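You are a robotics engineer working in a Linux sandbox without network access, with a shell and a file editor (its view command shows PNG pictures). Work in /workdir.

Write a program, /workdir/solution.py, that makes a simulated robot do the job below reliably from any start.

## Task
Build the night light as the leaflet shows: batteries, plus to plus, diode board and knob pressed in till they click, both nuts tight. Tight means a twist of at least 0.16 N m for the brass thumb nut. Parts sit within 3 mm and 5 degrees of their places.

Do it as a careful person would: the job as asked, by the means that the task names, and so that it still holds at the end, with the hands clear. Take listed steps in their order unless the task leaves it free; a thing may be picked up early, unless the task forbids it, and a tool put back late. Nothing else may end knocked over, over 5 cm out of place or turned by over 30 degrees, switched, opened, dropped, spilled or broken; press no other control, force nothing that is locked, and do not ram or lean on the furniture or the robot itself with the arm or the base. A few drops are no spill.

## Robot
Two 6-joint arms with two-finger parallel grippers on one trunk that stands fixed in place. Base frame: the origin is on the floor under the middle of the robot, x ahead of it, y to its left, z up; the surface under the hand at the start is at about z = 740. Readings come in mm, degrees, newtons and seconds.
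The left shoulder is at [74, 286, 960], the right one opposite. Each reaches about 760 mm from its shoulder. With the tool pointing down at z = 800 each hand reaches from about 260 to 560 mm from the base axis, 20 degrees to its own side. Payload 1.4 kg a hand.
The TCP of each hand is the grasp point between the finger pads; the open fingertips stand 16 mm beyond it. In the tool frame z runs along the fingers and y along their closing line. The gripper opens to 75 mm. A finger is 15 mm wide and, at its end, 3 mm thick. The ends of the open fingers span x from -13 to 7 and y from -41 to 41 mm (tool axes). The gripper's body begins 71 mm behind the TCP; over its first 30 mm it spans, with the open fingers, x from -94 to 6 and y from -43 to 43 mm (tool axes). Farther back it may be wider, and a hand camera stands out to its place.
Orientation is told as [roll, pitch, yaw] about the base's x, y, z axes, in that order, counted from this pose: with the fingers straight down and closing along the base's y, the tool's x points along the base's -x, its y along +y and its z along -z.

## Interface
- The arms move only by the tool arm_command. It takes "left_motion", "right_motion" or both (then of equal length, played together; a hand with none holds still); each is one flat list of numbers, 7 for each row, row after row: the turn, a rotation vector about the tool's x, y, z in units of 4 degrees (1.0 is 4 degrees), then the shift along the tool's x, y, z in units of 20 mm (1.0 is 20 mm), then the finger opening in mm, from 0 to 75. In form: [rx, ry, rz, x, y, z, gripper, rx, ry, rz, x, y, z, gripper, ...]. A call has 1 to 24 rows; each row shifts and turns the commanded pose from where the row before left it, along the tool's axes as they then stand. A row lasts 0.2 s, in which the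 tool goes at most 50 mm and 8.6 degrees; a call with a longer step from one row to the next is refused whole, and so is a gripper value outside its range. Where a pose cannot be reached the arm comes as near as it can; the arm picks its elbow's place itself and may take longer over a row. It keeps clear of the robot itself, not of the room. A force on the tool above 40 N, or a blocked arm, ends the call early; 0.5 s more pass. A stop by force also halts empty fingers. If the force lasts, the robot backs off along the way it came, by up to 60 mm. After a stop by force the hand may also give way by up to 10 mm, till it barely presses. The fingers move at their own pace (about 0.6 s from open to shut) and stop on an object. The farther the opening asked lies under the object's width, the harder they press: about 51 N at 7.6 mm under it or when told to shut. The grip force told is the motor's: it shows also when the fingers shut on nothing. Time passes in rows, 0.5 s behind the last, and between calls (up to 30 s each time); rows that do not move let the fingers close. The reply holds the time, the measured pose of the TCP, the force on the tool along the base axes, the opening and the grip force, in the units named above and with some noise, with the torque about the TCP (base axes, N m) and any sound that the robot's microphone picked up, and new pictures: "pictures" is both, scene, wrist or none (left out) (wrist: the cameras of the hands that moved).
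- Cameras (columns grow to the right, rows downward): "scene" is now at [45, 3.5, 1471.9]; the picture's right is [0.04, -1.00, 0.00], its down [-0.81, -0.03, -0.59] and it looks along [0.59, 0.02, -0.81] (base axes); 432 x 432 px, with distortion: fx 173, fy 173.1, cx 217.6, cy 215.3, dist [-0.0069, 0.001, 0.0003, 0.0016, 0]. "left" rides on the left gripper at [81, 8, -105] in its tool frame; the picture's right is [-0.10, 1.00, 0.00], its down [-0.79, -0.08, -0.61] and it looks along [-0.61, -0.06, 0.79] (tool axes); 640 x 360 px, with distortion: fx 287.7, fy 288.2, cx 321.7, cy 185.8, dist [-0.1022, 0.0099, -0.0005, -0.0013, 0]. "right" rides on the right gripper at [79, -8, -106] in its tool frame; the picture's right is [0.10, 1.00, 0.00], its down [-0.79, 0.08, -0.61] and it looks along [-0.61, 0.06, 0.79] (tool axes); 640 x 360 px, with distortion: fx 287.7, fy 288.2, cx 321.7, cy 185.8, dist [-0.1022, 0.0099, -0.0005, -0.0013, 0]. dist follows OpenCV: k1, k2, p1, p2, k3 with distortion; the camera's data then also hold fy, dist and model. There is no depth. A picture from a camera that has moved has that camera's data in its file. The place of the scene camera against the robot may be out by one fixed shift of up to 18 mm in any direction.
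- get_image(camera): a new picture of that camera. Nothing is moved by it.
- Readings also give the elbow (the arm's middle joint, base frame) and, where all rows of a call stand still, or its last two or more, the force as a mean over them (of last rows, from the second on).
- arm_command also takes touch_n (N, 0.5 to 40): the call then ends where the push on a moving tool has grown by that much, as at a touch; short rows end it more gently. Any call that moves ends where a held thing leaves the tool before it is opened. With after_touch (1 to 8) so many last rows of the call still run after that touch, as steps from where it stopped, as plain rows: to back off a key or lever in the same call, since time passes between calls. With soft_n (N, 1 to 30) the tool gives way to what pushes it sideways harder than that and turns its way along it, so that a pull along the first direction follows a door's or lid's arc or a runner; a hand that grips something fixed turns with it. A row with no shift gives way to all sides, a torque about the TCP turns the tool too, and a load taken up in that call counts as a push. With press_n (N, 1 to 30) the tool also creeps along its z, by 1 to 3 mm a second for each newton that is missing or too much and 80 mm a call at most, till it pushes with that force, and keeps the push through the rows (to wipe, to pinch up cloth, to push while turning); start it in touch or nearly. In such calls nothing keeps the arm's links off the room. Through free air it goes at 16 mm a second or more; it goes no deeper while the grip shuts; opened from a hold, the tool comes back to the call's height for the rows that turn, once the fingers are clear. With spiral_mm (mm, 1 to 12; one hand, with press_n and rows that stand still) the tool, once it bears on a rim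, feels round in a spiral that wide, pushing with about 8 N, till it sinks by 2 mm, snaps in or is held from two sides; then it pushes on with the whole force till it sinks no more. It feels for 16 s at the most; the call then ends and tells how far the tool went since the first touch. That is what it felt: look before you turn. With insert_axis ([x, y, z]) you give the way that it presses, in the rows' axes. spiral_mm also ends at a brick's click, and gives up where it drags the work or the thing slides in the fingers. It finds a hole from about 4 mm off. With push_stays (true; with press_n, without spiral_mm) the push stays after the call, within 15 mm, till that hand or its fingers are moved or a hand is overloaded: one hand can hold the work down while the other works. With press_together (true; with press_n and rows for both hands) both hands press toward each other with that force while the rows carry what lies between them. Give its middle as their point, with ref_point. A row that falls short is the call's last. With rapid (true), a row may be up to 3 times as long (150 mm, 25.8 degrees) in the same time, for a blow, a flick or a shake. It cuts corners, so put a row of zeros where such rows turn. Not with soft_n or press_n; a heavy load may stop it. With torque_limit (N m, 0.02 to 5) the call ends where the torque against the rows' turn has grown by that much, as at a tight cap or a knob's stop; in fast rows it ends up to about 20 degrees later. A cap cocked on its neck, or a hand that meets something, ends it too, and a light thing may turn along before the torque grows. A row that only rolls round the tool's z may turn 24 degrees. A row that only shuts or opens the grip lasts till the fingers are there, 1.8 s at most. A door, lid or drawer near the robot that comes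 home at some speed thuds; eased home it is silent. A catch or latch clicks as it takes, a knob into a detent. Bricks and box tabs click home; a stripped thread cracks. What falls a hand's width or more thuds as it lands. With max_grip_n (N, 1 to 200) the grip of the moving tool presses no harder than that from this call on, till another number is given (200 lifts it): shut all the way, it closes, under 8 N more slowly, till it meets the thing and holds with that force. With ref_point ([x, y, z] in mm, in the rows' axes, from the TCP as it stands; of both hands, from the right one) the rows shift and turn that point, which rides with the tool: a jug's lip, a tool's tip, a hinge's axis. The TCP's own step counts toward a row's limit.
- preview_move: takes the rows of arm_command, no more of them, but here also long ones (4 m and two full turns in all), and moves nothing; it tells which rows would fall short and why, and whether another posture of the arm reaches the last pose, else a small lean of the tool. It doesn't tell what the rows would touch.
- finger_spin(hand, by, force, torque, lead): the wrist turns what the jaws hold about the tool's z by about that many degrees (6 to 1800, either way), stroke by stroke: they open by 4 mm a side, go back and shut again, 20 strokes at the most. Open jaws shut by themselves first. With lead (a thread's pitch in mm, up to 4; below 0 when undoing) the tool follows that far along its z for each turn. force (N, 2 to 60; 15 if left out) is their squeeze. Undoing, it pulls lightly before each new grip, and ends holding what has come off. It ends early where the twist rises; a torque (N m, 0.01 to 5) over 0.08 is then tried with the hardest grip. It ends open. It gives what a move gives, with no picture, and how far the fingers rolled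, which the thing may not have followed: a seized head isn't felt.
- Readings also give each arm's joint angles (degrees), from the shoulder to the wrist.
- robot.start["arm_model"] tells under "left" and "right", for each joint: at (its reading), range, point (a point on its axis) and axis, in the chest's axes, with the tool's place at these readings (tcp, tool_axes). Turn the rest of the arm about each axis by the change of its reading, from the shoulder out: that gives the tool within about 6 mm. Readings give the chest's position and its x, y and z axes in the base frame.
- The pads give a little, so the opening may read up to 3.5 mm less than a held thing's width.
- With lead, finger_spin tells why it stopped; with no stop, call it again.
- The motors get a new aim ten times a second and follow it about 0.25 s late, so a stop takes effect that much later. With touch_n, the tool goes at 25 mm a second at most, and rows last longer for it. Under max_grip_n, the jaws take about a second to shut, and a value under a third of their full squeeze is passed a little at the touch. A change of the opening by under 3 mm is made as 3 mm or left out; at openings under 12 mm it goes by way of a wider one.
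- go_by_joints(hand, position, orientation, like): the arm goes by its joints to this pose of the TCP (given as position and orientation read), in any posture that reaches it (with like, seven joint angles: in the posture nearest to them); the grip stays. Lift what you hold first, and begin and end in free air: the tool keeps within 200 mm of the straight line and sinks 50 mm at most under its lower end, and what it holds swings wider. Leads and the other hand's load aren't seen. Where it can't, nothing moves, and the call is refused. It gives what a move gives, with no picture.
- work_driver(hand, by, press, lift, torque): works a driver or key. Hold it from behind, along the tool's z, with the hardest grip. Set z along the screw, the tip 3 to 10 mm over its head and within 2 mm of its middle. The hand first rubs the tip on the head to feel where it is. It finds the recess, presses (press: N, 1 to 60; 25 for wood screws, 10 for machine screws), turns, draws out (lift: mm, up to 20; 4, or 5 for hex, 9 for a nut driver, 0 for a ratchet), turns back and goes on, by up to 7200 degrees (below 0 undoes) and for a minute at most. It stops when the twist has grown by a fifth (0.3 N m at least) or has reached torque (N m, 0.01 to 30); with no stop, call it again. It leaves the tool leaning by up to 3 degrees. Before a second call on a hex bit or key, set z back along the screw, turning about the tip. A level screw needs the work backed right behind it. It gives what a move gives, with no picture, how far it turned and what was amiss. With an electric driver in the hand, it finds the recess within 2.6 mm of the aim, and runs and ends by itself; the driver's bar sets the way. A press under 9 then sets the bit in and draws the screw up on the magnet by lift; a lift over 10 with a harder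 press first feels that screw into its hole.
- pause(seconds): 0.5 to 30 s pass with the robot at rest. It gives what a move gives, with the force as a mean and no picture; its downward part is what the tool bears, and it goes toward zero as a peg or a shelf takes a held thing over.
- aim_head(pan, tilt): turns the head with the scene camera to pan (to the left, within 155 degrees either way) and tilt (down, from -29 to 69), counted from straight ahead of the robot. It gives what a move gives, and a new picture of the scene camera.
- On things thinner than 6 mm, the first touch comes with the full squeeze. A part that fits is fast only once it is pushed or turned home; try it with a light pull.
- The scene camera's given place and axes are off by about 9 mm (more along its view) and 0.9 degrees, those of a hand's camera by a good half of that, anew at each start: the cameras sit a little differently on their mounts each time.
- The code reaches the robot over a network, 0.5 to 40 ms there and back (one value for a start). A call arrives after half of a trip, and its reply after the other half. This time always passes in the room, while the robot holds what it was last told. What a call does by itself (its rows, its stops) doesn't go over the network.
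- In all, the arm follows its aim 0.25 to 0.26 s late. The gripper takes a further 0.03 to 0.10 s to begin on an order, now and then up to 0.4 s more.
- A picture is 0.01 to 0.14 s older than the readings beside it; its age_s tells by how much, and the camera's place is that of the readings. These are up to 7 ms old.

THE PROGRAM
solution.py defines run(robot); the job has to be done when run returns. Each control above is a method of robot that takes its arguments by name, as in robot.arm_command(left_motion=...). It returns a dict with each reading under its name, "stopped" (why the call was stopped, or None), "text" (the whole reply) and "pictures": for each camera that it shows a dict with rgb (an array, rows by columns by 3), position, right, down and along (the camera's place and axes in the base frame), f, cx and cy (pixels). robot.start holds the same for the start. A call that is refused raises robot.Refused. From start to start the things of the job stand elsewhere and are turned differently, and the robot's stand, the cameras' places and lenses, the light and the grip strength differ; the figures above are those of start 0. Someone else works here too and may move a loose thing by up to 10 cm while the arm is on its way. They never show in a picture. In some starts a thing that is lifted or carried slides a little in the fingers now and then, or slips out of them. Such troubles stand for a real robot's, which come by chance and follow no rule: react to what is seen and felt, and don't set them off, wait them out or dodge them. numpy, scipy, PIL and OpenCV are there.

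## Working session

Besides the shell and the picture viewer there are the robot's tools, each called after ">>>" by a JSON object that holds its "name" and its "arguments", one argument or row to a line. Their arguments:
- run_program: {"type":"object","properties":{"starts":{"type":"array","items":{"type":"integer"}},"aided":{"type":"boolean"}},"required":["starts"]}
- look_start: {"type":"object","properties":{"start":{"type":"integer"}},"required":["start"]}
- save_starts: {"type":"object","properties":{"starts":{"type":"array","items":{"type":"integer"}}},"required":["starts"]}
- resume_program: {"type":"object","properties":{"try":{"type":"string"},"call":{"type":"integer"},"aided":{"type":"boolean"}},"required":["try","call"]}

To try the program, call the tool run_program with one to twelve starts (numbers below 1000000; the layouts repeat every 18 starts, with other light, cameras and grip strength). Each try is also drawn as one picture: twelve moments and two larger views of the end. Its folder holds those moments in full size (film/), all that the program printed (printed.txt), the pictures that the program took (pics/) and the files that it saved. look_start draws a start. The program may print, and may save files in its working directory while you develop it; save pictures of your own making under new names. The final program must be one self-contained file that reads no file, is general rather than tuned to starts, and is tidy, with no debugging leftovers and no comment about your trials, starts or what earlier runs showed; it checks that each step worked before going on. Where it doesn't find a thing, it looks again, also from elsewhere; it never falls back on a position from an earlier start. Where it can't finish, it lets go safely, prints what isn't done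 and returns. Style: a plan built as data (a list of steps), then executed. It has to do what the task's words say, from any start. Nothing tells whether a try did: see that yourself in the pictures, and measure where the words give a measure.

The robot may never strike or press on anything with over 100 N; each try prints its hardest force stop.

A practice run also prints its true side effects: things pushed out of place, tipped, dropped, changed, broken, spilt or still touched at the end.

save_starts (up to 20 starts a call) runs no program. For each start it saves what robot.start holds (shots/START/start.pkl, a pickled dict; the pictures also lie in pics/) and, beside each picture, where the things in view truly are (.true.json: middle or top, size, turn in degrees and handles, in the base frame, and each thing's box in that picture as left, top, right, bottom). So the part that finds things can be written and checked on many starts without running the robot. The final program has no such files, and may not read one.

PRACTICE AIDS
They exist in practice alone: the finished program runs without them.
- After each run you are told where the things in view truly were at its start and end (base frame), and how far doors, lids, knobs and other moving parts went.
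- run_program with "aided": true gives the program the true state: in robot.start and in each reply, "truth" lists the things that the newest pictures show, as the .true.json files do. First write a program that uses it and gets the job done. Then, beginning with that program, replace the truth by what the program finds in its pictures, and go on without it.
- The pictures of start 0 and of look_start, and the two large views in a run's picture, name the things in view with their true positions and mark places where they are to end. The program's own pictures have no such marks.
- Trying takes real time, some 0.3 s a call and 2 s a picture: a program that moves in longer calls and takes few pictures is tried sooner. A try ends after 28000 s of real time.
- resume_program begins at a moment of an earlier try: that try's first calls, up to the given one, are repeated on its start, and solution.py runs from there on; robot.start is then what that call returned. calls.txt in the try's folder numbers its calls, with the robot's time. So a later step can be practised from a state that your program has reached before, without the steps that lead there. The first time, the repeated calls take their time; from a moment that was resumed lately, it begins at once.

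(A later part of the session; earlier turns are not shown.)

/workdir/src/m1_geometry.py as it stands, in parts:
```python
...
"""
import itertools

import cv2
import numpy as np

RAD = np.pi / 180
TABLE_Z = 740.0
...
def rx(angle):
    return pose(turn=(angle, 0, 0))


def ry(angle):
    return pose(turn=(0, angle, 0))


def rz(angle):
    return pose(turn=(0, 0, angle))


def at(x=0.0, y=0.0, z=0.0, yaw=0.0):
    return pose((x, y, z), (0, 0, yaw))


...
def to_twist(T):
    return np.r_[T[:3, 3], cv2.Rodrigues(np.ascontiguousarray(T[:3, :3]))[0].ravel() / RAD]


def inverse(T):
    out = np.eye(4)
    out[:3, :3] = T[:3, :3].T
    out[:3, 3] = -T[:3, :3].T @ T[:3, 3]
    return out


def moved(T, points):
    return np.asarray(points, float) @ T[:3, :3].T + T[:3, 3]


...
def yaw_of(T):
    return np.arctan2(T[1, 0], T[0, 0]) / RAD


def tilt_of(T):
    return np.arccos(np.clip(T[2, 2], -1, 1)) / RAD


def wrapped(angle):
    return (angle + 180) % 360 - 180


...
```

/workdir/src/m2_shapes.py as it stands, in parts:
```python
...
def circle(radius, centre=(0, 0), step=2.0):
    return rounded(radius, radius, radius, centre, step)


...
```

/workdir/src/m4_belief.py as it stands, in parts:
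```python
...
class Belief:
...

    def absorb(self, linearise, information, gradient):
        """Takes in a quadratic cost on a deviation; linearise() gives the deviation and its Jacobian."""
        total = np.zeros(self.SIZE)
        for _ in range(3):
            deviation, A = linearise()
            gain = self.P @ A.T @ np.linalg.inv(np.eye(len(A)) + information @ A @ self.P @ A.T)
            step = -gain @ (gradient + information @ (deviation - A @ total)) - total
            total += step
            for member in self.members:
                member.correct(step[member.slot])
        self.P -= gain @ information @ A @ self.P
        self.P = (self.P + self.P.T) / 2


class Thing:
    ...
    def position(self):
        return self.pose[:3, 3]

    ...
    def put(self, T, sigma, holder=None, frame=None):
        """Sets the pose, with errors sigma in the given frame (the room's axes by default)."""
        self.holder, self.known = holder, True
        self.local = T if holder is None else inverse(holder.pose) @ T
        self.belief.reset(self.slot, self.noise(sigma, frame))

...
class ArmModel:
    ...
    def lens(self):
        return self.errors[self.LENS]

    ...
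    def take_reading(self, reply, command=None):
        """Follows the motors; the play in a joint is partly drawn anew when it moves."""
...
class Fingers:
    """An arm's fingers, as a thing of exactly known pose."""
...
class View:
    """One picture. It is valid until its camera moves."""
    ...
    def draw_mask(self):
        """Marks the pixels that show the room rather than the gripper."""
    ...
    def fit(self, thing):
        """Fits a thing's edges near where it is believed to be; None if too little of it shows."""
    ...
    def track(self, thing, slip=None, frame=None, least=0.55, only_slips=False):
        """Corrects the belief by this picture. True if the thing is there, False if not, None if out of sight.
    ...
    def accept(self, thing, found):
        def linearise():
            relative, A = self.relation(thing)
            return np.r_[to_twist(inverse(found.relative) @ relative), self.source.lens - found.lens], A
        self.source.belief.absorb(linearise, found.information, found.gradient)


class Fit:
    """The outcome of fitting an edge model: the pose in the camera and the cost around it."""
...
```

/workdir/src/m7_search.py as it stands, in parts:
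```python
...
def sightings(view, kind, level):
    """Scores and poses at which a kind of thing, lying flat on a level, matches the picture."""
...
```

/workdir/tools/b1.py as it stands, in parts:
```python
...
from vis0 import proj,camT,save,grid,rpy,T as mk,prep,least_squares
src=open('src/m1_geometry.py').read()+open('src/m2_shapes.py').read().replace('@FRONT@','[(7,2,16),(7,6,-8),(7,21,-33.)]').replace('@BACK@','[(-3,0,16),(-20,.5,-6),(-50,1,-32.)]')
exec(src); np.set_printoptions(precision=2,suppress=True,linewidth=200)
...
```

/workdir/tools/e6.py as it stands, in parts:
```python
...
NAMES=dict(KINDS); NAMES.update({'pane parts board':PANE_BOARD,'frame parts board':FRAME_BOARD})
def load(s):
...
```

```bash
cd /workdir; for f in tools/core.py tools/mk.sh tools/t_common.py tools/t5.py tools/t6.py tools/t8.py tools/t9.py tools/e0.py tools/e1.py tools/e5.py tools/e6.py tools/ov.py tools/pics.py tools/lay.py; do echo "#### $f"; cat $f; done
```

```text
#### tools/core.py
import glob,pickle,sys,time,json
sys.path.insert(0,'/workdir/tools')
for _f in sorted(glob.glob('/workdir/src/m[0-9]*.py')): exec(compile(open(_f).read(),_f,'exec'))
np.set_printoptions(precision=2,suppress=True,linewidth=200)
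def save(fn,rgb): cv2.imwrite(fn,np.ascontiguousarray(rgb[...,::-1]))
def grid(ims,cols):
    h=max(i.shape[0] for i in ims); w=max(i.shape[1] for i in ims); M=np.zeros(((len(ims)+cols-1)//cols*h,cols*w,3),np.uint8)
    for k,i in enumerate(ims): M[(k//cols)*h:(k//cols)*h+i.shape[0],(k%cols)*w:(k%cols)*w+i.shape[1]]=i
    return M
def overlay(v,things,s=2,crop=None,size=None):
    o=cv2.resize(v.rgb,None,fx=s,fy=s,interpolation=cv2.INTER_CUBIC); U=[]
    for t in things:
        rel=inverse(v.source.camera)@t.pose; e=v.visible_edges(t,rel)
        if len(e)==0: continue
        px,n=v.outline(e,rel,0); tg,st=v.snap(px,n,e[:,9:],2); ok=(st>1.5)&(abs(((tg-px)*n).sum(1))<.8); U.append(px)
        for u,k in zip(px,ok): cv2.circle(o,(int((u[0]+.5)*s),int((u[1]+.5)*s)),1 if s>1.6 else 0,(0,255,0) if k else (255,0,0),-1)
    if size and U:
        c=(np.concatenate(U).min(0)+np.concatenate(U).max(0))/2*s; x0=int(np.clip(c[0]-size[0]/2,0,o.shape[1]-size[0])); y0=int(np.clip(c[1]-size[1]/2,0,o.shape[0]-size[1])); o=o[y0:y0+size[1],x0:x0+size[0]]
    if crop: o=o[int(crop[1]*s):int(crop[3]*s),int(crop[0]*s):int(crop[2]*s)]
    return np.ascontiguousarray(o)
KINDS={'night light base':BASE,'walnut frame':WALNUT_FRAME,'white acrylic frame':WHITE_FRAME,'slotted top plate':TOP,'diode board':DIODE,'dimmer knob':KNOB,'blue battery':BATTERY,'brass thumb nut':NUT,'orange acrylic pane':ORANGE_PANE,'green acrylic pane':GREEN_PANE,'blue acrylic pane':BLUE_PANE}
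def truth_pose(t):
    c=t['centre']; n=t['name']
    if n=='night light base': return at(c[0],c[1],743,t['yaw'])
    return at(c[0],c[1],c[2]-(0 if n=='blue battery' else t['size'][2]/2),t['yaw'])
class EndOfLog(BaseException): pass
class Replay:
    class Refused(Exception): pass
    def __init__(s,d,stop=None):
        s.log=pickle.load(open(d+'/log.pkl','rb')); s.n=0; s.stop=stop; s.start=s.get(0)
    def get(s,i):
        r=s.log[i][2]
        if isinstance(r,str): raise s.Refused(r)
        return dict(r,pictures={k:dict(p,rgb=cv2.imdecode(np.frombuffer(p['rgb'],np.uint8),1)) for k,p in r['pictures'].items()})
    def __getattr__(s,name):
        def call(**kw):
            s.n+=1
            if s.n>=len(s.log) or (s.stop and s.n>s.stop): raise EndOfLog()
            if s.log[s.n][0]!=name: print('DIVERGED',s.n,name,s.log[s.n][0]); raise EndOfLog()
            return s.get(s.n)
        return call
def replay_to(d,stop,hook=None):
    """run the run's own solution.py against its log up to a call; returns its globals and the locals of its frames"""
    d=glob.glob('/workdir/runs/'+d+'*')[0]; G={'__name__':'sol'}; src=open(d+'/solution.py').read().split('# ---- development only')[0]; exec(compile(src,'sol','exec'),G)
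    if hook: hook(G)
    R=Replay(d,stop); import io,contextlib; loc={}
    try:
        with contextlib.redirect_stdout(io.StringIO()): G['run'](R)
    except EndOfLog:
        tb=sys.exc_info()[2]
        while tb:
            for k,v in tb.tb_frame.f_locals.items(): loc.setdefault(k,v)
            tb=tb.tb_next
    return G,loc,R
def free_fit(v,thing,sig=(3,3,3,2,2,2)):
    """pose in camera, from this picture alone"""
    B=v.source.belief; P=B.P.copy(); thing.belief.P[thing.slot,thing.slot]+=np.diag(np.array(sig,float)**2); f=v.fit(thing); B.P[:]=P; return f
class Cam:
    def __init__(s,d): s.lens=d['lens']; s.camera=inverse(d['rel'])
def mkview(d):
    v=View(Cam(d),d['im'],[]); v.free=np.unpackbits(d['free']).reshape(360,640); return v
def rect(v,T,z,xr,yr,s):
    X,Y=np.meshgrid(np.arange(xr[0],xr[1],1/s),np.arange(yr[1],yr[0],-1/s)); P=moved(T,np.stack([X,Y,X*0+z],-1)); px=v.pixels(P)
    o=sample(v.rgb,px,cv2.INTER_CUBIC).astype(np.float32); o[sample(v.free,px)==0]=np.nan; return o
def ticks(o,xr,yr,s,d=10):
    o=np.ascontiguousarray(o)
    for x in range(int(xr[0]),int(xr[1]),d): p=int((x-xr[0])*s); cv2.line(o,(p,0),(p,6),(255,0,0)); cv2.putText(o,str(x),(p-10,16),0,.35,(255,255,0))
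    for y in range(int(yr[0]),int(yr[1]),d): p=int((yr[1]-y)*s); cv2.line(o,(0,p),(6,p),(255,0,0)); cv2.putText(o,str(y),(8,p+4),0,.35,(255,255,0))
    return o
#### tools/mk.sh
#!/bin/bash
# mk.sh test.py start  -> test build
cd /workdir; (cat src/m[1-9]*.py tools/t_common.py; python3 -c "
import sys; sys.path.insert(0,'tools')
from lay import layout
print('LAYS=',{s:[{k:t[k] for k in ('name','centre','size','yaw','tilt')} for t in layout(s)] for s in ($2,)})"; echo "def my_layout(robot):
    B=[t for t in robot.start['truth'] if t['name']=='night light base'][0]['centre']
    return min(LAYS.values(),key=lambda l:np.abs(np.array(l[0]['centre'])-B).sum())"; cat $1 src/z_debug.py) > solution.py; python3 -m py_compile solution.py
#### tools/t_common.py


# ---- test helpers (aided)
NAMES={'night light base':BASE,'walnut frame':WALNUT_FRAME,'white acrylic frame':WHITE_FRAME,'slotted top plate':TOP,'diode board':DIODE,'dimmer knob':KNOB,'blue battery':BATTERY,'brass thumb nut':NUT,'orange acrylic pane':ORANGE_PANE,'green acrylic pane':GREEN_PANE,'blue acrylic pane':BLUE_PANE,
 'pane parts board':PANE_BOARD,'frame parts board':FRAME_BOARD}
def truth_pose(t):
    c=t['centre']; n=t['name']
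    if n=='night light base': return at(c[0],c[1],743,t['yaw'])
    return at(c[0],c[1],c[2]-(0 if n=='blue battery' else t['size'][2]/2),t['yaw'])
def setup(robot,lay):
    b=Bench(robot)
    for t in lay:
        if t['name'] in NAMES:
            x=[x for x in b.all_of(NAMES[t['name']]) if not x.known][0]; T=truth_pose(t); tl=t.get('tilt',0) if x.kind is not BATTERY else 0
            if tl>8 and 'frame' in x.name:
                fb=[u for u in lay if u['name']=='frame parts board'][0]; T=at(*t['centre'],t['yaw']); s=np.sign((np.array(fb['centre'])-T[:3,3])@T[:3,1]); T=T@rx(s*tl)@at(z=-5); tl=3
            x.put(T,[1.5,1.5,.7,.3+tl,.3+tl,1] if x.kind is not BASE else [1,1,.3,.05,.05,.5])
    b.edge=b.all_of(PANE_BOARD)[0].position[0]-188 if b.all_of(PANE_BOARD)[0].known else 315
    b.all_of(WALL)[0].put(at(b.edge+440,0,740),np.zeros(6))
    return b
def calibrate(b,a):
    for k,(dist,turn) in enumerate(((280,0),(220,70),(200,-70),(170,-20))):
        T=b.gaze(a,b.base.position,dist,turn)
        if T is None: continue
        b.travel(a,T,picture=True,grip=75 if k!=1 else 32); v=b.view(a)
        if k<3: v.track(Fingers(a)); v.draw_mask()
        v.track(b.base)
    print(a.side,a.errors[:19])
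#### tools/t5.py
import os
def attempt(b,f,*a):
    note('==',f.__name__,getattr(a[0],'name',''))
    try: f(b,*a)
    except Trouble as e:
        note('TROUBLE',e); print('TROUBLE',e); raise
    snapshot(b,f.__name__)
def pane(b,part,seat):
    arm,place=fetch(b,part,seat); b.land(arm,seat,place); b.lower(arm,place); leave(b,arm,place)
def run(robot):
    st=int(os.getcwd().split('start')[-1]); b=setup(robot,my_layout(robot)); L,R=b.arms
    for a in b.arms: a.parked=True
    L.anchor(); R.anchor()
    try:
        if st in (17,71):
            b.park(L); calibrate(b,R); b.arms=[R]; bs=b.all_of(BATTERY)
            attempt(b,click_in,bs[1],seat_of_battery(11.5)); attempt(b,click_in,bs[0],seat_of_battery(-11.5))
        elif st in (35,53):
            calibrate(b,L); calibrate(b,R)
            attempt(b,stack,b.all_of(WALNUT_FRAME)[0],seat_of_layer(0,(0,180))); attempt(b,stack,b.all_of(WHITE_FRAME)[0],seat_of_layer(1,(0,180)))
            attempt(b,stack,b.all_of(TOP)[0],seat_of_layer(2,(0,),SHAFT_TOP))
            attempt(b,pane,b.all_of(ORANGE_PANE)[0],seat_of_pane(-16))
        else:
            calibrate(b,R); b.arms=[R]; goal=at(320,0,743,-90); m=b.carry(b.base,lambda:goal[None]); b.lay_down(m.arm,goal); note(truth(b,L,b.base),to_twist(b.base.pose))
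    except Trouble as e: note('END',e)
#### tools/t6.py
def run(robot):
    b=restore(robot,'/workdir/runs/022_start53/snap108.pkl'); nut=b.all_of(NUT)[0]; seat=seat_of_nut(104)
    arm,place=fetch(b,nut,seat); place=at(104,0,44.55)
    def axis(): return b.base.pose@place
    def tool(yaw,h): return axis()@at(0,0,h+4.5,yaw)@DOWN@pose(-TIP)
    ys=np.arange(0,720,5); good=arm.room(np.array([tool(y,0) for y in ys]),25)>8
    runs=[list(g) for k,g in itertools.groupby(range(len(ys)),key=lambda i:good[i]) if k]; best=max(runs,key=len); lo,hi=ys[best[0]],ys[best[-1]]; note('range',lo,hi)
    p2=inverse(b.base.pose)@tool(hi,0)@nut.local; p2=at(104,0,44.55,yaw_of(p2))
    def stroke(a,z,h,force,step=8,**o):
        path=np.array([joints_for(arm.sign,tool(y,h)) for y in np.linspace(a,z,int(abs(z-a)/step)+2)[1:]])
        ex=np.array([arm.bearing(q,axis()[:3,3],-UP*force) for q in path])
        t=arm.reply['time_s']; arm.follow(path,extra=ex,learn=False,picture=force>0,**o)
        if force: note(f' stroke {a:.0f}->{z:.0f} dt {arm.reply["time_s"]-t:.1f}',to_twist(inverse(axis())@arm.pose@DOWN),'lag',(arm.command-arm.motors)[5].round(1),arm.reply[arm.side+'_ft_force'],arm.reply[arm.side+'_torque'],arm.opening,truth(b,arm,nut),sounds(arm))
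    def proof():
        stroke(hi,lo,6,2.5,step=12,rapid=True)
        z=arm.pose[2,3]; arm.play([arm.resting()+arm.bearing(arm.joints,axis()[:3,3],UP*3.5)-arm.friction*(0,1,0,0,0,0)]*3,picture=True); note(' pull',arm.pose[2,3]-z,arm.reply[arm.side+'_ft_force'],truth(b,arm,nut)[:40])
        if arm.pose[2,3]-z<3: return True
        stroke(lo,hi,16,0,step=12,rapid=True)
    b.land(arm,seat,p2,proof); snapshot(b,'landed'); arm.load=None
    h=6.5
    for n,f in enumerate([20]*15+[30,40,200]):
        h=max(h-(hi-lo)/360,0)
        arm.play([arm.resting()]*2,grip=42)
        stroke(lo,hi,h,0,step=22,rapid=True)
        arm.shut(f); note(' shut',n,arm.opening,arm.reply[arm.side+'_grip_force'],arm.reply['time_s'],b.robot.n)
        if n==8: snapshot(b,'near')
        stroke(hi,lo,h-.3,1,step=16,rapid=True)
    arm.play([arm.resting()]*2,grip=42)
#### tools/t8.py
def run(robot):
    b=restore(robot,'/workdir/runs/025_start53/snap189.pkl'); arm=b.arms[1]; nut=[n for n in b.all_of(NUT) if n.holder is arm][0]; arm.load=None
    place=at(104,0,44.55); lo,hi=140,305
    def axis(): return b.base.pose@place
    def tool(yaw,h): return axis()@at(0,0,h+4.5,yaw)@DOWN@pose(-TIP)
    def stroke(a,z,h,force,step=8,**o):
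        path=np.array([joints_for(arm.sign,tool(y,h)) for y in np.linspace(a,z,int(abs(z-a)/step)+2)[1:]])
        ex=np.array([arm.bearing(q,axis()[:3,3],-UP*force) for q in path])
        t=arm.reply['time_s']; y0=yaw_of(inverse(axis())@arm.pose@DOWN)
        try: arm.follow(path,extra=ex,learn=False,picture=force>0,**o)
        except Trouble as e: note('T',e)
        if force: note(f' stroke {a:.0f}->{z:.0f} {o} dt {arm.reply["time_s"]-t:.1f}',to_twist(inverse(axis())@arm.pose@DOWN),'lag',(arm.command-arm.motors)[5].round(1),arm.reply[arm.side+'_ft_force'],arm.reply[arm.side+'_torque'],arm.opening,truth(b,arm,nut)[:44],sounds(arm))
    h=2.5
    for n,tl in enumerate([.16,.16,.16,.16,.16,.16,.25,.35,.5,None,None]):
        arm.shut(200)
        stroke(hi,lo,h-.3,1,step=16 if n<5 else 6,**(dict(torque_limit=tl) if tl else {}),rapid=n<5)
        h=max(h-(hi-lo)/360,0)
        y=yaw_of(inverse(axis())@arm.pose@DOWN)%360
        if arm.adrift: arm.robot.arm_command(right_motion=[0,0,0,0,0,0,42.]*2); arm.grip=42; arm.anchor()
        else: arm.play([arm.resting()]*2,grip=42)
        stroke(y,hi,h,0,step=22,rapid=True)
#### tools/t9.py
OUTLOOKS = [(230, 430, 25, 75), (400, 480, 90, 32), (400, 400, 10, 8), (460, 300, 90, 8), (460, 300, -90, 8), (380, 110, -90, 8), (380, 120, -15, 8), (230, 130, -20, 8)]
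def run(robot):
    b=Bench(robot)
    for a in b.arms:
        for x,y,yaw,op in OUTLOOKS:
            b.travel(a,at(x,a.sign*y,950,a.sign*yaw)@DOWN,grip=op,picture=True)
    b.park(b.arms[1]); robot.get_image(camera='scene')
#### tools/e0.py
from core import *
R=Replay(glob.glob('/workdir/runs/'+sys.argv[1]+'*')[0])
for i in range(int(sys.argv[3]),int(sys.argv[4])):
    n,kw,r=R.log[i]
    if isinstance(r,str): print(i,n,r); continue
    t=[(x['centre'],x['tilt'],x['yaw']) for x in r.get('truth',[]) if sys.argv[2] in x['name']]
    s='right' if 'right_motion' in kw or kw.get('hand')=='right' else 'left'
    print(i,n,s,len(kw.get(s+'_motion',[]))//7,r.get('time_s'),r.get(s+'_position'),r.get(s+'_orientation'),r.get(s+'_opening'),r.get(s+'_grip_force'),t)
#### tools/e1.py
from core import *
import re
R=Replay(glob.glob('/workdir/runs/'+sys.argv[1]+'*')[0])
for i in range(int(sys.argv[2]),min(int(sys.argv[3]),len(R.log))):
    n,kw,r=R.log[i]
    if isinstance(r,str): print(i,n,r); continue
    if 'text' not in r: continue
    s='right' if 'right_motion' in kw or kw.get('hand')=='right' else 'left'
    ex=[l for l in r['text'].split('\n') if not re.match(r'(left_|right_|time|chest|head)',l)]
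    print(i,len(kw.get(s+'_motion',[]))//7,r.get('time_s'),r.get(s+'_joint angles'),r['stopped'],ex)
print(R.log[20][2].keys())
#### tools/e5.py
from core import *
def run_of(s): return glob.glob(f'/workdir/runs/02[78]_start{s}')[0]
if __name__=='__main__':
  ims=[]
  for s in range(18):
    R=Replay(run_of(s)); have=[i for i,l in enumerate(R.log) if not isinstance(l[2],str) and l[2]['pictures']][1:]
    p=list(R.get(have[int(sys.argv[1])])['pictures'].values())[0]; o=cv2.resize(p['rgb'][:300],None,fx=.5,fy=.5,interpolation=cv2.INTER_AREA); cv2.putText(o,str(s),(2,12),0,.45,(255,0,0),1); ims.append(o)
  save('/workdir/view/a.png',grid(ims,5))
#### tools/e6.py
from e5 import *
from lay import layout
NAMES=dict(KINDS); NAMES.update({'pane parts board':PANE_BOARD,'frame parts board':FRAME_BOARD})
def load(s):
    R=Replay(run_of(s)); b=Bench(R); shots=[]; T={}
    for i,l in enumerate(R.log):
        if i and not isinstance(l[2],str) and l[2]['pictures'] and l[0]=='arm_command':
            r=R.get(i); shots.append(([a for a in b.arms if a.side in r['pictures']][0],r))
    tr=[]
    for l in R.log:
        for t in (l[2].get('truth') or []) if not isinstance(l[2],str) else []:
            if t['name'] in NAMES and not any(u['name']==t['name'] and u['centre']==t['centre'] for u in tr): tr.append(t)
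    return b,shots,tr
if __name__=='__main__':
  for s in map(int,sys.argv[1:]):
    b,shots,tr=load(s)
    for kind,level in ((BASE,740),(PANE_BOARD,740),(FRAME_BOARD,740),(TOP,752),(WALNUT_FRAME,750),(WHITE_FRAME,750),(DIODE,744),(BATTERY,744),(NUT,744),(KNOB,744)):
        t0=time.time(); C=[]
        for k,(a,r) in enumerate(shots):
            a.take_reading(r); v=View(a,r['pictures'][a.side],b.things)
            C+=[(sc,k,T) for sc,T in sightings(v,kind,level)]
        C.sort(key=lambda c:-c[0]); P=np.array([t['centre'][:2] for t in tr if NAMES[t['name']] is kind])
        print(s,kind.name,'%.1fs'%(time.time()-t0),len(C),' '.join('%.2f%s'%(sc,'+' if np.linalg.norm(P-T[:2,3],axis=1).min()<45 else '-') for sc,k,T in C[:12]))
#### tools/ov.py
# ov.py run scale WxH cols stop... : overlay of load (+base) as believed after that call
from core import *
def TR(b,a,p):
    if b.robot.log[1][2].get('truth',1) and 'truth' in b.robot.start and not a.reply.get('pictures'): a.play([a.command],picture=True)
    return ''
def hook(G): G['note']=lambda *a:None; G['truth']=TR; G['snapshot']=lambda *a:None; G['sounds']=lambda *a:''
import os; d=glob.glob('/workdir/runs/'+sys.argv[1]+'*')[0]; os.chdir(d); ims=[]; sc=float(sys.argv[2]); size=[int(x) for x in sys.argv[3].split('x')]
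for stop in map(int,sys.argv[5:]):
    G,loc,R=replay_to(sys.argv[1],stop,hook); b=loc.get('b') or loc.get('bench')
    pics=R.get(stop)['pictures']; side=[s for s in pics if s!='scene'][0]; a=[a for a in b.arms if a.side==side][0]; v=G['View'](a,pics[side],b.things)
    v.rgb=(255*(v.rgb/255.)**.75).astype(np.uint8)
    o=overlay(v,[t for t in (a.load,b.base,loc.get('part')) if t is not None],sc); cx,cy=320*sc,150*sc
    x0=int(max(cx-size[0]/2,0)); y0=int(max(cy-size[1]/2,0)); o=np.ascontiguousarray(o[y0:y0+size[1],x0:x0+size[0]]); cv2.putText(o,str(stop),(2,12),0,.5,(255,0,0),1); ims.append(o)
save('/workdir/view/a.png',grid(ims,int(sys.argv[4])))
#### tools/pics.py
# pics.py run cols scale crop(x0,y0,x1,y1|-) idx...   montage of logged pictures by call index
from core import *
R=Replay(glob.glob('/workdir/runs/'+sys.argv[1]+'*')[0]); cols=int(sys.argv[2]); sc=float(sys.argv[3]); crop=[0,0,640,360] if sys.argv[4]=='-' else [int(x) for x in sys.argv[4].split(',')]
have=[i for i,l in enumerate(R.log) if not isinstance(l[2],str) and l[2]['pictures']]; out=[]
for a in sys.argv[5:]:
    idx=[i for i in have if int(a.split(':')[0])<=i<=int(a.split(':')[1])] if ':' in a else [min(have,key=lambda i:abs(i-int(a)))]
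    for i in idx:
        for k,p in R.get(i)['pictures'].items():
            o=cv2.resize(p['rgb'][crop[1]:crop[3],crop[0]:crop[2]],None,fx=sc,fy=sc,interpolation=cv2.INTER_CUBIC if sc>1 else cv2.INTER_AREA)
            o=(255*(o/255.)**.8).astype(np.uint8); cv2.putText(o,f'{i}{k[0]}',(2,12),0,.45,(255,0,0),1); out.append(o)
save('/workdir/view/a.png',grid(out,cols))
#### tools/lay.py
import json,glob,pickle,sys
def layout(s):
    return json.load(open(f'/workdir/shots/{s%18}/pics/000_scene.true.json'))['things']
SH={'night light base':'B','walnut frame':'Wa','white acrylic frame':'Wh','slotted top plate':'T','diode board':'D','dimmer knob':'K','blue battery':'b','brass thumb nut':'n','pane parts board':'PB','frame parts board':'FB'}
if __name__=='__main__':
  for s in range(18):
    st=pickle.load(open(f'/workdir/shots/{s}/start.pkl','rb'))
    print(s,' '.join(f"{SH[t['name']]}({t['centre'][0]:.0f},{t['centre'][1]:.0f}"+(f",{t['yaw']:.0f}" if SH[t['name']] not in 'Kn' else '')+(f",t{t['tilt']}" if t['tilt']>1 else '')+')' for t in layout(s) if t['name'] in SH))
  print([k for k in st], st['chest position'], st['chest axes'])
```

```bash
cd /workdir; python3 tools/lay.py; python3 tools/pics.py 027_start0 4 0.6 0,0,640,310 0:200; cat runs/027_start0/calls.txt | head -40
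```

```text
0 B(466,14,51) Wa(386,297,121) Wh(588,418,116,t12) T(487,338,-76) D(339,-364,-78) K(375,-150) b(439,-167,103) b(456,-270,18) n(664,-342) n(449,-429) PB(503,-295,-90) FB(487,338,-76)
1 B(386,109,157) Wa(364,348,107,t4) Wh(553,425,-87) T(463,421,-87) D(304,-331,52,t5) K(313,-119,t19) b(399,-176,81) b(319,-160,176,t13) n(440,-238) n(430,-345) PB(453,-195,-90) FB(463,421,-87)
2 B(347,91,-137) Wa(213,494,-83,t14) Wh(435,442,-72,t3) T(327,400,-89) D(218,-297,-7,t6) K(218,-151,t32) b(244,-203,160) b(273,-70,2,t75) n(514,-279) n(331,-281) PB(353,-245,-90) FB(327,400,-89)
3 B(482,1,-159) Wa(397,324,-99,t17) Wh(614,367,79,t11) T(516,347,-95) D(450,-340,142) K(444,-244) b(442,-162,62) b(403,-205,-90) n(372,-448) n(340,-349) PB(503,-295,-90) FB(516,347,-95)
4 B(412,142,155) Wa(326,485,-93,t11) Wh(550,528,-85,t13) T(433,468,-93) D(353,-315,92) K(331,-175) b(419,-190,91) b(337,-123,-84) n(357,-225) n(414,-263) PB(446,-202,-84) FB(433,468,-93)
5 B(419,187,-60) Wa(293,470,-89) Wh(522,517,-115,t4) T(393,527,94,t4) D(282,-300,-26,t9) K(377,-13) b(305,-110,177) b(294,-20,-84) n(378,-302) n(237,-168) FB(383,472,-89) PB(403,-145,-90)
6 B(447,39,137) Wa(366,334,80) Wh(587,385,-68,t4) T(477,323,-86) D(354,-425,76,t7) K(552,-148) b(337,-272,-83,t107) b(405,-174,22) PB(503,-295,-90) FB(477,323,-86)
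7 B(472,153,131) Wa(421,585,-94) Wh(633,550,-73,t11) T(518,489,-90) D(460,-226,116) K(463,-22) b(377,-25,155) b(393,-116,156) n(344,-286) n(334,-165) FB(518,489,-90) PB(503,-145,-90)
8 B(307,125,-167) Wa(234,441,79) Wh(437,393,-104) T(341,408,73) D(277,-399,-2,t8) K(245,-227) b(325,-74,-176,t84) b(237,-171,-68) n(197,-262) PB(353,-245,-90) FB(349,415,-104)
9 B(392,24,-111) Wa(383,331,-89) Wh(585,403,81,t15) T(473,333,-89) D(342,-410,-25) K(426,-150,t20) b(340,-188,-173) b(361,-259,47) n(290,-311) n(613,-347) PB(453,-295,-90) FB(473,333,-89)
10 B(507,39,25) Wa(426,285,-89) Wh(606,287,-89) T(516,286,-89) D(367,-451,177) K(366,-285,t24) b(491,-180,-92) b(400,-163,-27) n(468,-340) n(384,-352) PB(503,-295,-90) FB(516,286,-89)
11 B(513,44,175) Wa(409,336,-101) Wh(586,303,-101) T(498,319,-101) D(394,-396,93) K(416,-302) b(377,-269,177) b(298,-217,102,t112) n(338,-333) n(479,-424) PB(503,-295,-90) FB(498,319,-101)
12 B(349,76,172) Wa(288,472,-68,t15) Wh(503,440,-89) T(413,421,-85) D(303,-334,-113,t6) K(387,-115) b(353,-105,-90) b(297,-49,89,t10) n(234,-216) PB(403,-195,-90) FB(413,421,-85)
13 B(453,-36,-66) Wa(423,274,-83) Wh(602,296,-83) T(505,364,88,t4) D(347,-395,-116,t5) K(487,-311) b(448,-223,-141) b(384,-287,163) n(647,-409) n(475,-435) FB(512,285,-83) PB(503,-345,-90)
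14 B(417,213,-12) Wa(288,554,90,t17) Wh(497,513,92) T(400,502,-90) D(264,-161,116,t7) K(388,-103) b(382,-31,-109) b(307,0,-175) n(322,-302) n(390,-171) PB(403,-145,-90) FB(400,502,-90)
15 B(413,6,96) Wa(334,362,103,t17) Wh(592,453,88,t18) T(486,353,93) D(321,-424,121,t16) K(400,-274) b(442,-250,-87) b(353,-205,-90) n(441,-428) PB(453,-295,-90) FB(465,367,-89)
16 B(460,33,6) Wa(367,319,97,t18) Wh(634,453,101,t18) T(485,453,-78,t4) D(386,-384,83,t7) K(419,-207) b(453,-115,-93) b(389,-126,-156) n(377,-284) n(462,-395) PB(503,-245,-90)
17 B(366,-11,167) Wa(306,451,-86,t14) Wh(503,332,-97) T(414,343,-97) D(329,-362,81) K(336,-151) b(399,-223,101) b(269,-157,-148) n(233,-311) n(244,-435) PB(416,-328,-87) FB(414,343,-97)
['stopped', 'text', 'time_s', 'left_position', 'left_orientation', 'left_ft_force', 'left_torque', 'left_opening', 'left_grip_force', 'left_joint angles', 'left_elbow', 'right_position', 'right_orientation', 'right_ft_force', 'right_torque', 'right_opening', 'right_grip_force', 'right_joint angles', 'right_elbow', 'chest position', 'chest axes', 'head pan, tilt', 'pictures', 'arm_model'] [0.0, 0.2, 960.2] [[1.0, 0.0, 0.0], [0.0, 1.0, 0.0], [0.0, 0.0, 1.0]]
1 0.8 s go_by_joints
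2 4.0 s arm_command
3 4.7 s go_by_joints
4 10.1 s arm_command
5 12.9 s arm_command
6 17.3 s arm_command
7 20.7 s arm_command
8 26.0 s arm_command
9 26.8 s arm_command
10 29.4 s arm_command
11 32.2 s arm_command
12 34.5 s arm_command
13 39.5 s arm_command
14 40.7 s arm_command
15 43.5 s arm_command
16 47.9 s arm_command
17 51.3 s arm_command
18 56.6 s arm_command
19 57.4 s arm_command
20 60.0 s arm_command
21 62.8 s arm_command
22 65.2 s arm_command
23 70.1 s arm_command
24 70.2 s get_image
```

View /workdir/view/a.png

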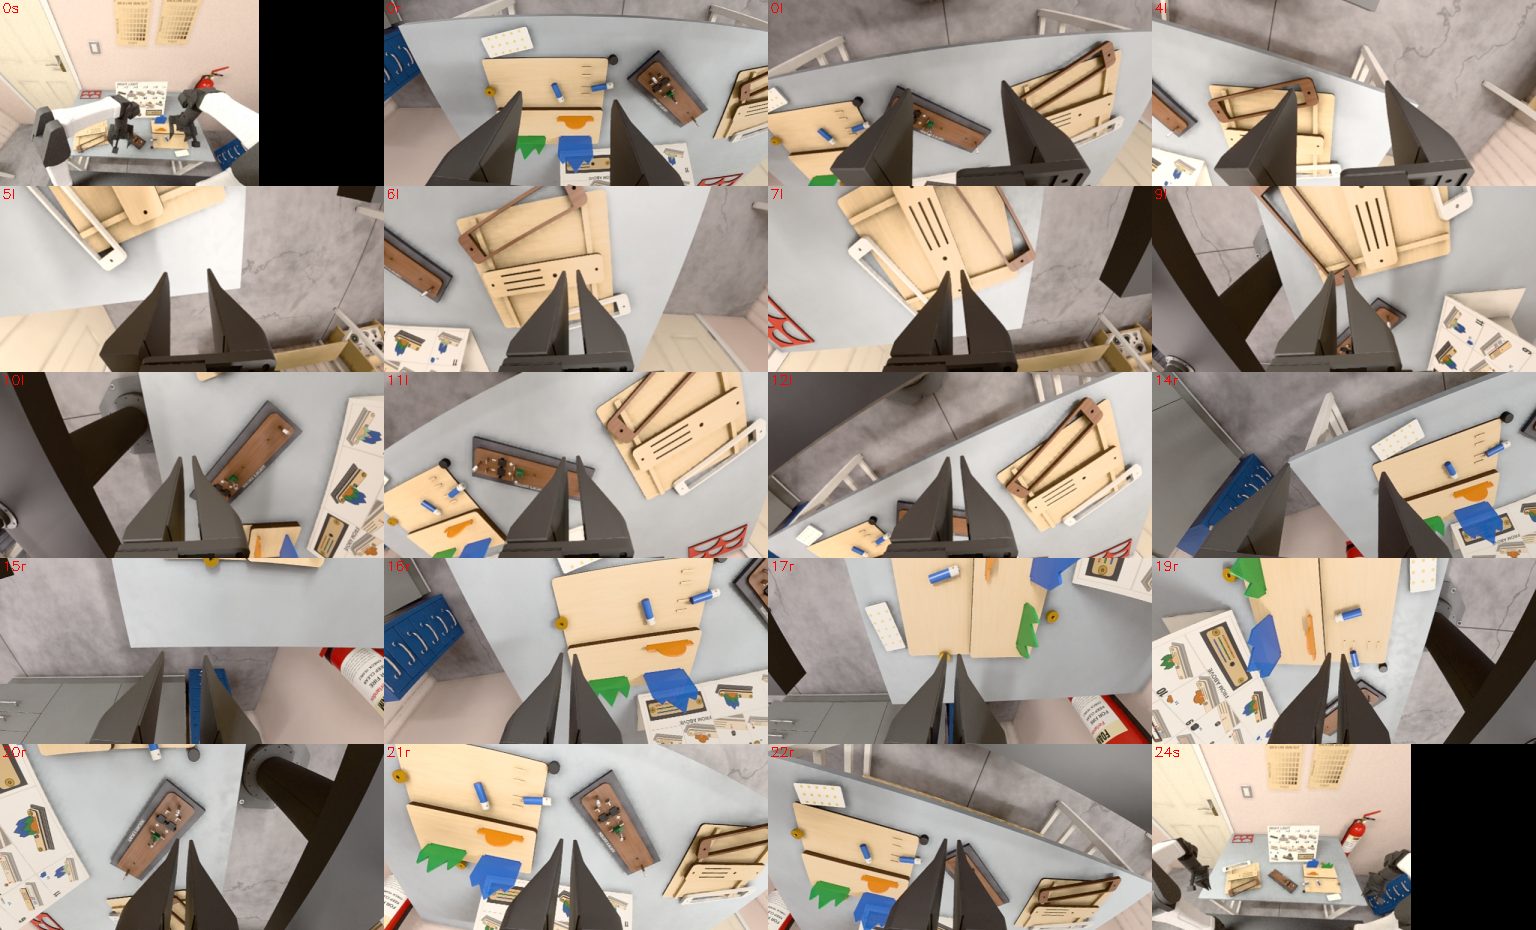

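```bash
cd /workdir; python3 - <<'E'
import re
s=open('src/m1_geometry.py').read()
s=s.replace("import itertools\n\nimport cv2\nimport numpy as np\n","import contextlib\nimport itertools\n\nimport cv2\nimport numpy as np\nfrom scipy.optimize import linprog\n")
open('src/m1_geometry.py','w').write(s)
s=open('src/m4_belief.py').read()
s=s.replace('''    def absorb(self, linearise''','''    @contextlib.contextmanager
    def supposing(self):
        """Whatever is learnt within this context is forgotten after it."""
        saved = [(owner, {name: value.copy() if isinstance(value, np.ndarray) else value for name, value in vars(owner).items()})
                 for owner in (self, *self.members)]
        yield
        for owner, state in saved:
            vars(owner).update(state)

    def absorb(self, linearise''')
open('src/m4_belief.py','w').write(s)
s=open('src/m7_search.py').read()
s+='''

def underside(kind):
    """Points of a kind of thing on which it may rest."""
    if kind.spins == 2:
        points = circle(kind.high[0])[0]
    else:
        spans = [[np.linspace(a, b, int((b - a) / 3) + 2) for a, b in zip(low[:2], high[:2])]
                 for low, high in kind.solids if low[2] == kind.low[2]]
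        points = np.array([p for span in spans for p in itertools.product(*span)])
    return np.c_[points * (1, 0.1 if kind.spins == 0 else 1), np.full(len(points), kind.low[2])]


def heights(points, things):
    """The height of the table, or of the things on it, under points."""
    out = np.full(len(points), TABLE_Z)
    for thing in things:
        if thing.known:
            local = moved(inverse(thing.pose), points)[:, None, :2]
            solids = thing.kind.solids
            inside = ((local > solids[:, 0, :2]) & (local < solids[:, 1, :2])).all(2)
            out = np.maximum(out, np.where(inside, solids[:, 1, 2] + thing.position[2], 0).max(1))
    return out


def rests(kind, T, supports):
    """The poses in which a thing may have come to rest at about T, with their errors."""
    flat = at(*T[:3, 3], yaw_of(T))
    points = underside(kind)
    floor, found = heights(moved(flat, points), supports), []
    for lean in ((0, 0), (3, 0), (-3, 0), (0, 3), (0, -3)):
        lean = np.multiply(lean, (1, kind.spins != 0))
        plane = linprog((*lean, 1), -np.c_[points[:, :2], np.ones(len(points))], -floor,
                        bounds=[(-0.8, 0.8), (0, 0) if kind.spins == 0 else (-0.8, 0.8), (None, None)]).x
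        if all(abs(plane - other).max() > 0.05 for other in found):
            found.append(plane)
    for slope_x, slope_y, height in found:
        rest = flat @ ry(-np.arctan(slope_x) / RAD) @ rx(np.arctan(slope_y) / RAD)
        middle = (kind.low + kind.high) / 2
        rest[:3, 3] = np.r_[moved(T, middle)[:2] - rest[:2, :3] @ middle, height - kind.low[2]]
        loose = min(tilt_of(rest) / 6, 1)
        yield rest, (4, 4, 0.3 + 1.5 * loose, 0.2 + 4 * loose, 0.2 + 4 * loose, 4)


class Search:
    """Finds things in a series of pictures."""

    def __init__(self, belief, things):
        self.belief, self.things, self.shots = belief, things, []

    def add(self, view):
        self.shots.append((view, view.source.reply, view.source.lag))

    def recall(self, index):
        """Puts the arm's model back to where a picture was taken."""
        view, reply, lag = self.shots[index]
        view.source.take_reading(reply)
        view.source.lag = lag
        return view

    def guesses(self, kind, level, count):
        """The best matches at distinct places, each with the picture that it comes from."""
        matches = [(score, T, index) for index in range(len(self.shots)) for score, T in sightings(self.recall(index), kind, level)]
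        size, groups = np.linalg.norm(kind.high[:2]), []
        for score, T, index in sorted(matches, key=lambda match: -match[0]):
            group = [g for g in groups if np.linalg.norm((g[1] - T)[:2, 3]) < 6 + size / 6]
            if group:
                group[0][0] += 0.2 * max(score - 0.5, 0)
            elif self.possible(kind, T):
                groups.append([score, T, index])
        return [group[1:] for group in sorted(groups, key=lambda group: -group[0])[:count]]

    def possible(self, kind, T):
        return True

    def suppose(self, thing, T, sigma, first=None):
        """Puts a thing at T and follows it through the pictures. Gives the edge samples that match and that do not."""
        thing.put(T, sigma)
        order = range(len(self.shots))
        if first is not None:
            order = sorted(order, key=lambda index: abs(index - first))
            view = self.recall(first)
            relative = inverse(view.source.camera) @ T
            sight = np.r_[inverse(relative)[:3, 3] / 6, np.zeros(6)]
            near = 1.5 + np.linalg.norm(thing.kind.high[:2]) / 50
            doubt = np.diag(np.r_[near, near, near, 30, 30, 4, 99, 99, 99] ** 2) + np.outer(sight, sight)
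            view.accept(thing, Fit(relative, view.source.lens.copy(), np.linalg.inv(doubt), np.zeros(9), 0, 0, 0))
        tally = np.zeros(2)
        for index in order:
            view = self.recall(index)
            found = view.fit(thing)
            if found and found.surprise < 5 and found.share > 0.45:
                view.accept(thing, found)
                tally += found.count, found.count / found.share - found.count
            elif found:
                tally[1] += min(found.count / max(found.share, 0.1), 100)
        return tally

    def choose(self, thing, options):
        """The option of suppose that explains the pictures best, with the pose that it leads to and its tally."""
        outcomes = []
        for option in options:
            with self.belief.supposing():
                tally = self.suppose(thing, *option)
                outcomes.append((option, thing.pose, tally))
                note(f"      try {to_twist(option[0])} -> {to_twist(thing.pose)} {tally}")  # dbg
        return max(outcomes, key=lambda outcome: outcome[2] @ (1, -0.5))
'''
open('src/m7_search.py','w').write(s)
E
cat > tools/e7.py <<'E'
from e6 import *
def note(*a): print(*a)
import core; core.note=note
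def prep(s):
    b,shots,tr=load(s); S=Search(b.belief,b.things)
    for a,r in shots:
        a.reply=r; a.take_reading(r); v=View(a,r['pictures'][a.side],b.things)
        if a.opening>28: v.track(Fingers(a))
        S.add(v)
    for k in range(len(S.shots)): S.recall(k).draw_mask()
    return b,S,tr
def err(t,tr):
    c=moved(t.pose,(t.kind.low+t.kind.high)/2); u=min([u for u in tr if NAMES[u['name']] is t.kind],key=lambda u:np.linalg.norm(c-u['centre']))
    return c-u['centre'],wrapped(yaw_of(t.pose)-u['yaw']),tilt_of(t.pose),u['tilt']
if __name__=='__main__':
  for s in map(int,sys.argv[1:]):
    b,S,tr=prep(s)
    for t,turns in zip(b.things[:3],((0,180),(0,90,180,270),(0,90))):
        t0=time.time(); G=S.guesses(t.kind,740,3); t1=time.time()
        o,T,tally=S.choose(t,[(T@rz(k),(50,50,.1,.05,.05,10),i) for T,i in G for k in turns]); S.suppose(t,*o)
        print(s,t.name,'%.1f %.1f'%(t1-t0,time.time()-t1),tally,err(t,tr))
E
python3 tools/e7.py 0 11
```

```text
      try [432.  12. 743.   0.   0.  56.] -> [451.61  34.94 743.01   0.02   0.05  53.79] [2146.  320.]
      try [ 432.   12.  743.    0.    0. -124.] -> [ 446.99   26.35  742.99   -0.01    0.02 -126.36] [1702.  849.]
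      try [476. -16. 743.   0.   0.  52.] -> [433.14   8.24 743.    -0.01   0.02  50.47] [1190.  604.]
      try [ 476.  -16.  743.    0.    0. -128.] -> [ 460.03   37.56  743.     -0.04   -0.01 -124.9 ] [1086.  838.]
      try [388. 256. 743.   0.   0. -52.] -> [388. 256. 743.   0.   0. -52.] [  0. 832.]
      try [388. 256. 743.   0.   0. 128.] -> [388. 256. 743.   0.   0. 128.] [  0. 832.]
0 base 10.7 8.2 [2146.  320.] (array([-14.36,  20.94,   0.01]), np.float64(2.787386281834415), np.float64(0.05293363280158568), 0)
      try [ 504. -270.  740.    0.    0.  -88.] -> [ 504.85 -270.53  740.     -0.09    0.08  -87.22] [1558.  110.]
      try [ 504. -270.  740.    0.    0.    2.] -> [ 500.19 -267.66  740.01   -0.03    0.02    2.79] [329. 704.]
      try [ 504. -270.  740.    0.    0.   92.] -> [ 502.72 -270.85  740.05   -0.01    0.     92.45] [592. 567.]
      try [ 504. -270.  740.    0.    0. -178.] -> [ 507.89 -265.79  740.     -0.01   -0.05 -177.26] [361. 750.]
      try [462. 354. 740.   0.   0. 108.] -> [457.75 355.29 739.96  -0.02  -0.03 106.07] [741. 544.]
      try [ 462.  354.  740.    0.    0. -162.] -> [ 460.18  360.51  740.01   -0.05    0.05 -162.88] [428. 767.]
      try [462. 354. 740.   0.   0. -72.] -> [460.7  360.14 739.98  -0.01   0.03 -73.78] [283. 775.]
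      try [462. 354. 740.   0.   0.  18.] -> [432.76 354.35 740.03  -0.03   0.01  17.15] [473. 803.]
      try [ 372. -282.  740.    0.    0.   92.] -> [ 372.59 -277.34  740.      0.04    0.02   92.75] [597. 582.]
      try [ 372. -282.  740.    0.    0. -178.] -> [ 372. -282.  740.    0.    0. -178.] [  0. 800.]
      try [ 372. -282.  740.    0.    0.  -88.] -> [ 363.08 -281.49  739.93   -0.07    0.05  -87.51] [598. 659.]
      try [ 372. -282.  740.    0.    0.    2.] -> [ 394.73 -268.59  740.     -0.01    0.     12.63] [ 66. 780.]
0 pane board 4.1 5.7 [1558.  110.] (array([ 1.87, 24.47, -0.  ]), np.float64(2.782879946592601), np.float64(0.10402431441353964), 0)
      try [456. 360. 740.   0.   0. 108.] -> [458.35 360.02 740.     0.09   0.05 106.83] [1216.  274.]
      try [ 456.  360.  740.    0.    0. -162.] -> [ 440.9   358.49  740.08   -0.06   -0.05 -162.73] [645. 699.]
      try [ 474. -276.  740.    0.    0.   92.] -> [ 475.13 -272.78  740.      0.01    0.03   92.55] [218. 565.]
      try [ 474. -276.  740.    0.    0. -178.] -> [ 479.07 -265.22  740.04   -0.03   -0.08 -177.23] [137. 618.]
      try [ 510. -288.  740.    0.    0.    0.] -> [ 508.38 -272.13  740.     -0.04    0.04    2.71] [617. 186.]
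      try [ 510. -288.  740.    0.    0.   90.] -> [ 504.   -270.14  739.99    0.02    0.04   92.7 ] [795.  76.]
0 frame board 4.0 2.3 [1216.  274.] (array([-28.64,  22.01,  -0.  ]), np.float64(-177.17360242532146), np.float64(0.08701848486822131), 0)
      try [516.  24. 743.   0.   0. 172.] -> [497.6   42.98 743.     0.02   0.02 174.74] [2170.  518.]
      try [516.  24. 743.   0.   0.  -8.] -> [487.24  22.6  743.    -0.01   0.    -7.55] [1369.  863.]
      try [392. 304. 743.   0.   0.  80.] -> [391.08 315.3  743.    -0.01  -0.02  72.94] [ 354. 1050.]
      try [ 392.  304.  743.    0.    0. -100.] -> [ 402.67  321.61  743.      0.02   -0.01 -103.92] [ 374. 1034.]
      try [436. 320. 743.   0.   0.  80.] -> [415.64 402.24 743.    -0.    -0.    75.28] [ 54. 857.]
      try [ 436.  320.  743.    0.    0. -100.] -> [384.78 340.27 743.     0.01  -0.02 -98.38] [ 825. 1372.]
11 base 10.2 6.2 [2170.  518.] (array([-15.39,  -1.01,   0.  ]), np.float64(-0.2569565450039022), np.float64(0.02011918424727847), 0)
      try [ 498. -282.  740.    0.    0.  -88.] -> [ 508.38 -281.53  739.95   -0.06    0.04  -88.62] [1000.  413.]
      try [ 498. -282.  740.    0.    0.    2.] -> [ 494.51 -273.18  740.02   -0.05   -0.01    0.77] [329. 737.]
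      try [ 498. -282.  740.    0.    0.   92.] -> [ 507.15 -276.77  739.99   -0.05    0.04   90.79] [594. 626.]
      try [ 498. -282.  740.    0.    0. -178.] -> [ 504.31 -281.15  740.02    0.02   -0.03  179.74] [298. 739.]
      try [486. 318. 740.   0.   0.  80.] -> [481.62 316.02 739.95   0.02  -0.09  79.85] [872. 536.]
      try [486. 318. 740.   0.   0. 170.] -> [482.31 319.69 740.03   0.07   0.02 169.02] [588. 657.]
      try [ 486.  318.  740.    0.    0. -100.] -> [ 485.36  320.65  740.02   -0.05    0.06 -100.46] [680. 785.]
      try [486. 318. 740.   0.   0. -10.] -> [483.02 318.9  740.    -0.02   0.06 -10.23] [800. 769.]
      try [ 366. -288.  740.    0.    0.   92.] -> [ 367.13 -287.32  739.99    0.01    0.04   91.2 ] [404. 644.]
      try [ 366. -288.  740.    0.    0. -178.] -> [ 356.36 -279.65  740.     -0.03   -0.03  178.53] [ 65. 799.]
      try [ 366. -288.  740.    0.    0.  -88.] -> [ 371.62 -293.42  739.99   -0.02    0.    -89.55] [ 82. 846.]
      try [ 366. -288.  740.    0.    0.    2.] -> [ 393.82 -277.48  740.     -0.     -0.01    1.53] [ 62. 768.]
11 pane board 3.8 5.1 [1000.  413.] (array([ 5.39, 13.47, -0.05]), np.float64(1.3826828011932832), np.float64(0.06763121144936667), 0)
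      try [ 510. -282.  740.    0.    0.   92.] -> [ 507.67 -282.72  739.97    0.      0.01   91.3 ] [603. 318.]
      try [ 510. -282.  740.    0.    0. -178.] -> [ 510.19 -283.61  740.05   -0.04   -0.   -178.88] [311. 528.]
      try [ 486.  324.  740.    0.    0. -100.] -> [481.24 327.84 740.01  -0.05   0.01 -99.22] [1358.  277.]
      try [486. 324. 740.   0.   0. -10.] -> [480.5  327.3  740.04   0.02   0.07  -8.92] [1098.  432.]
      try [ 636. -282.  740.    0.    0.   92.] -> [ 641.57 -278.83  740.04   -0.      0.02   91.42] [232. 584.]
      try [ 636. -282.  740.    0.    0. -178.] -> [ 646.69 -270.49  740.04    0.01    0.   -178.67] [179. 509.]
11 frame board 3.2 2.4 [1358.  277.] (array([-16.76,   8.84,   0.01]), np.float64(1.7751202490558455), np.float64(0.046682256746577354), 0)
```

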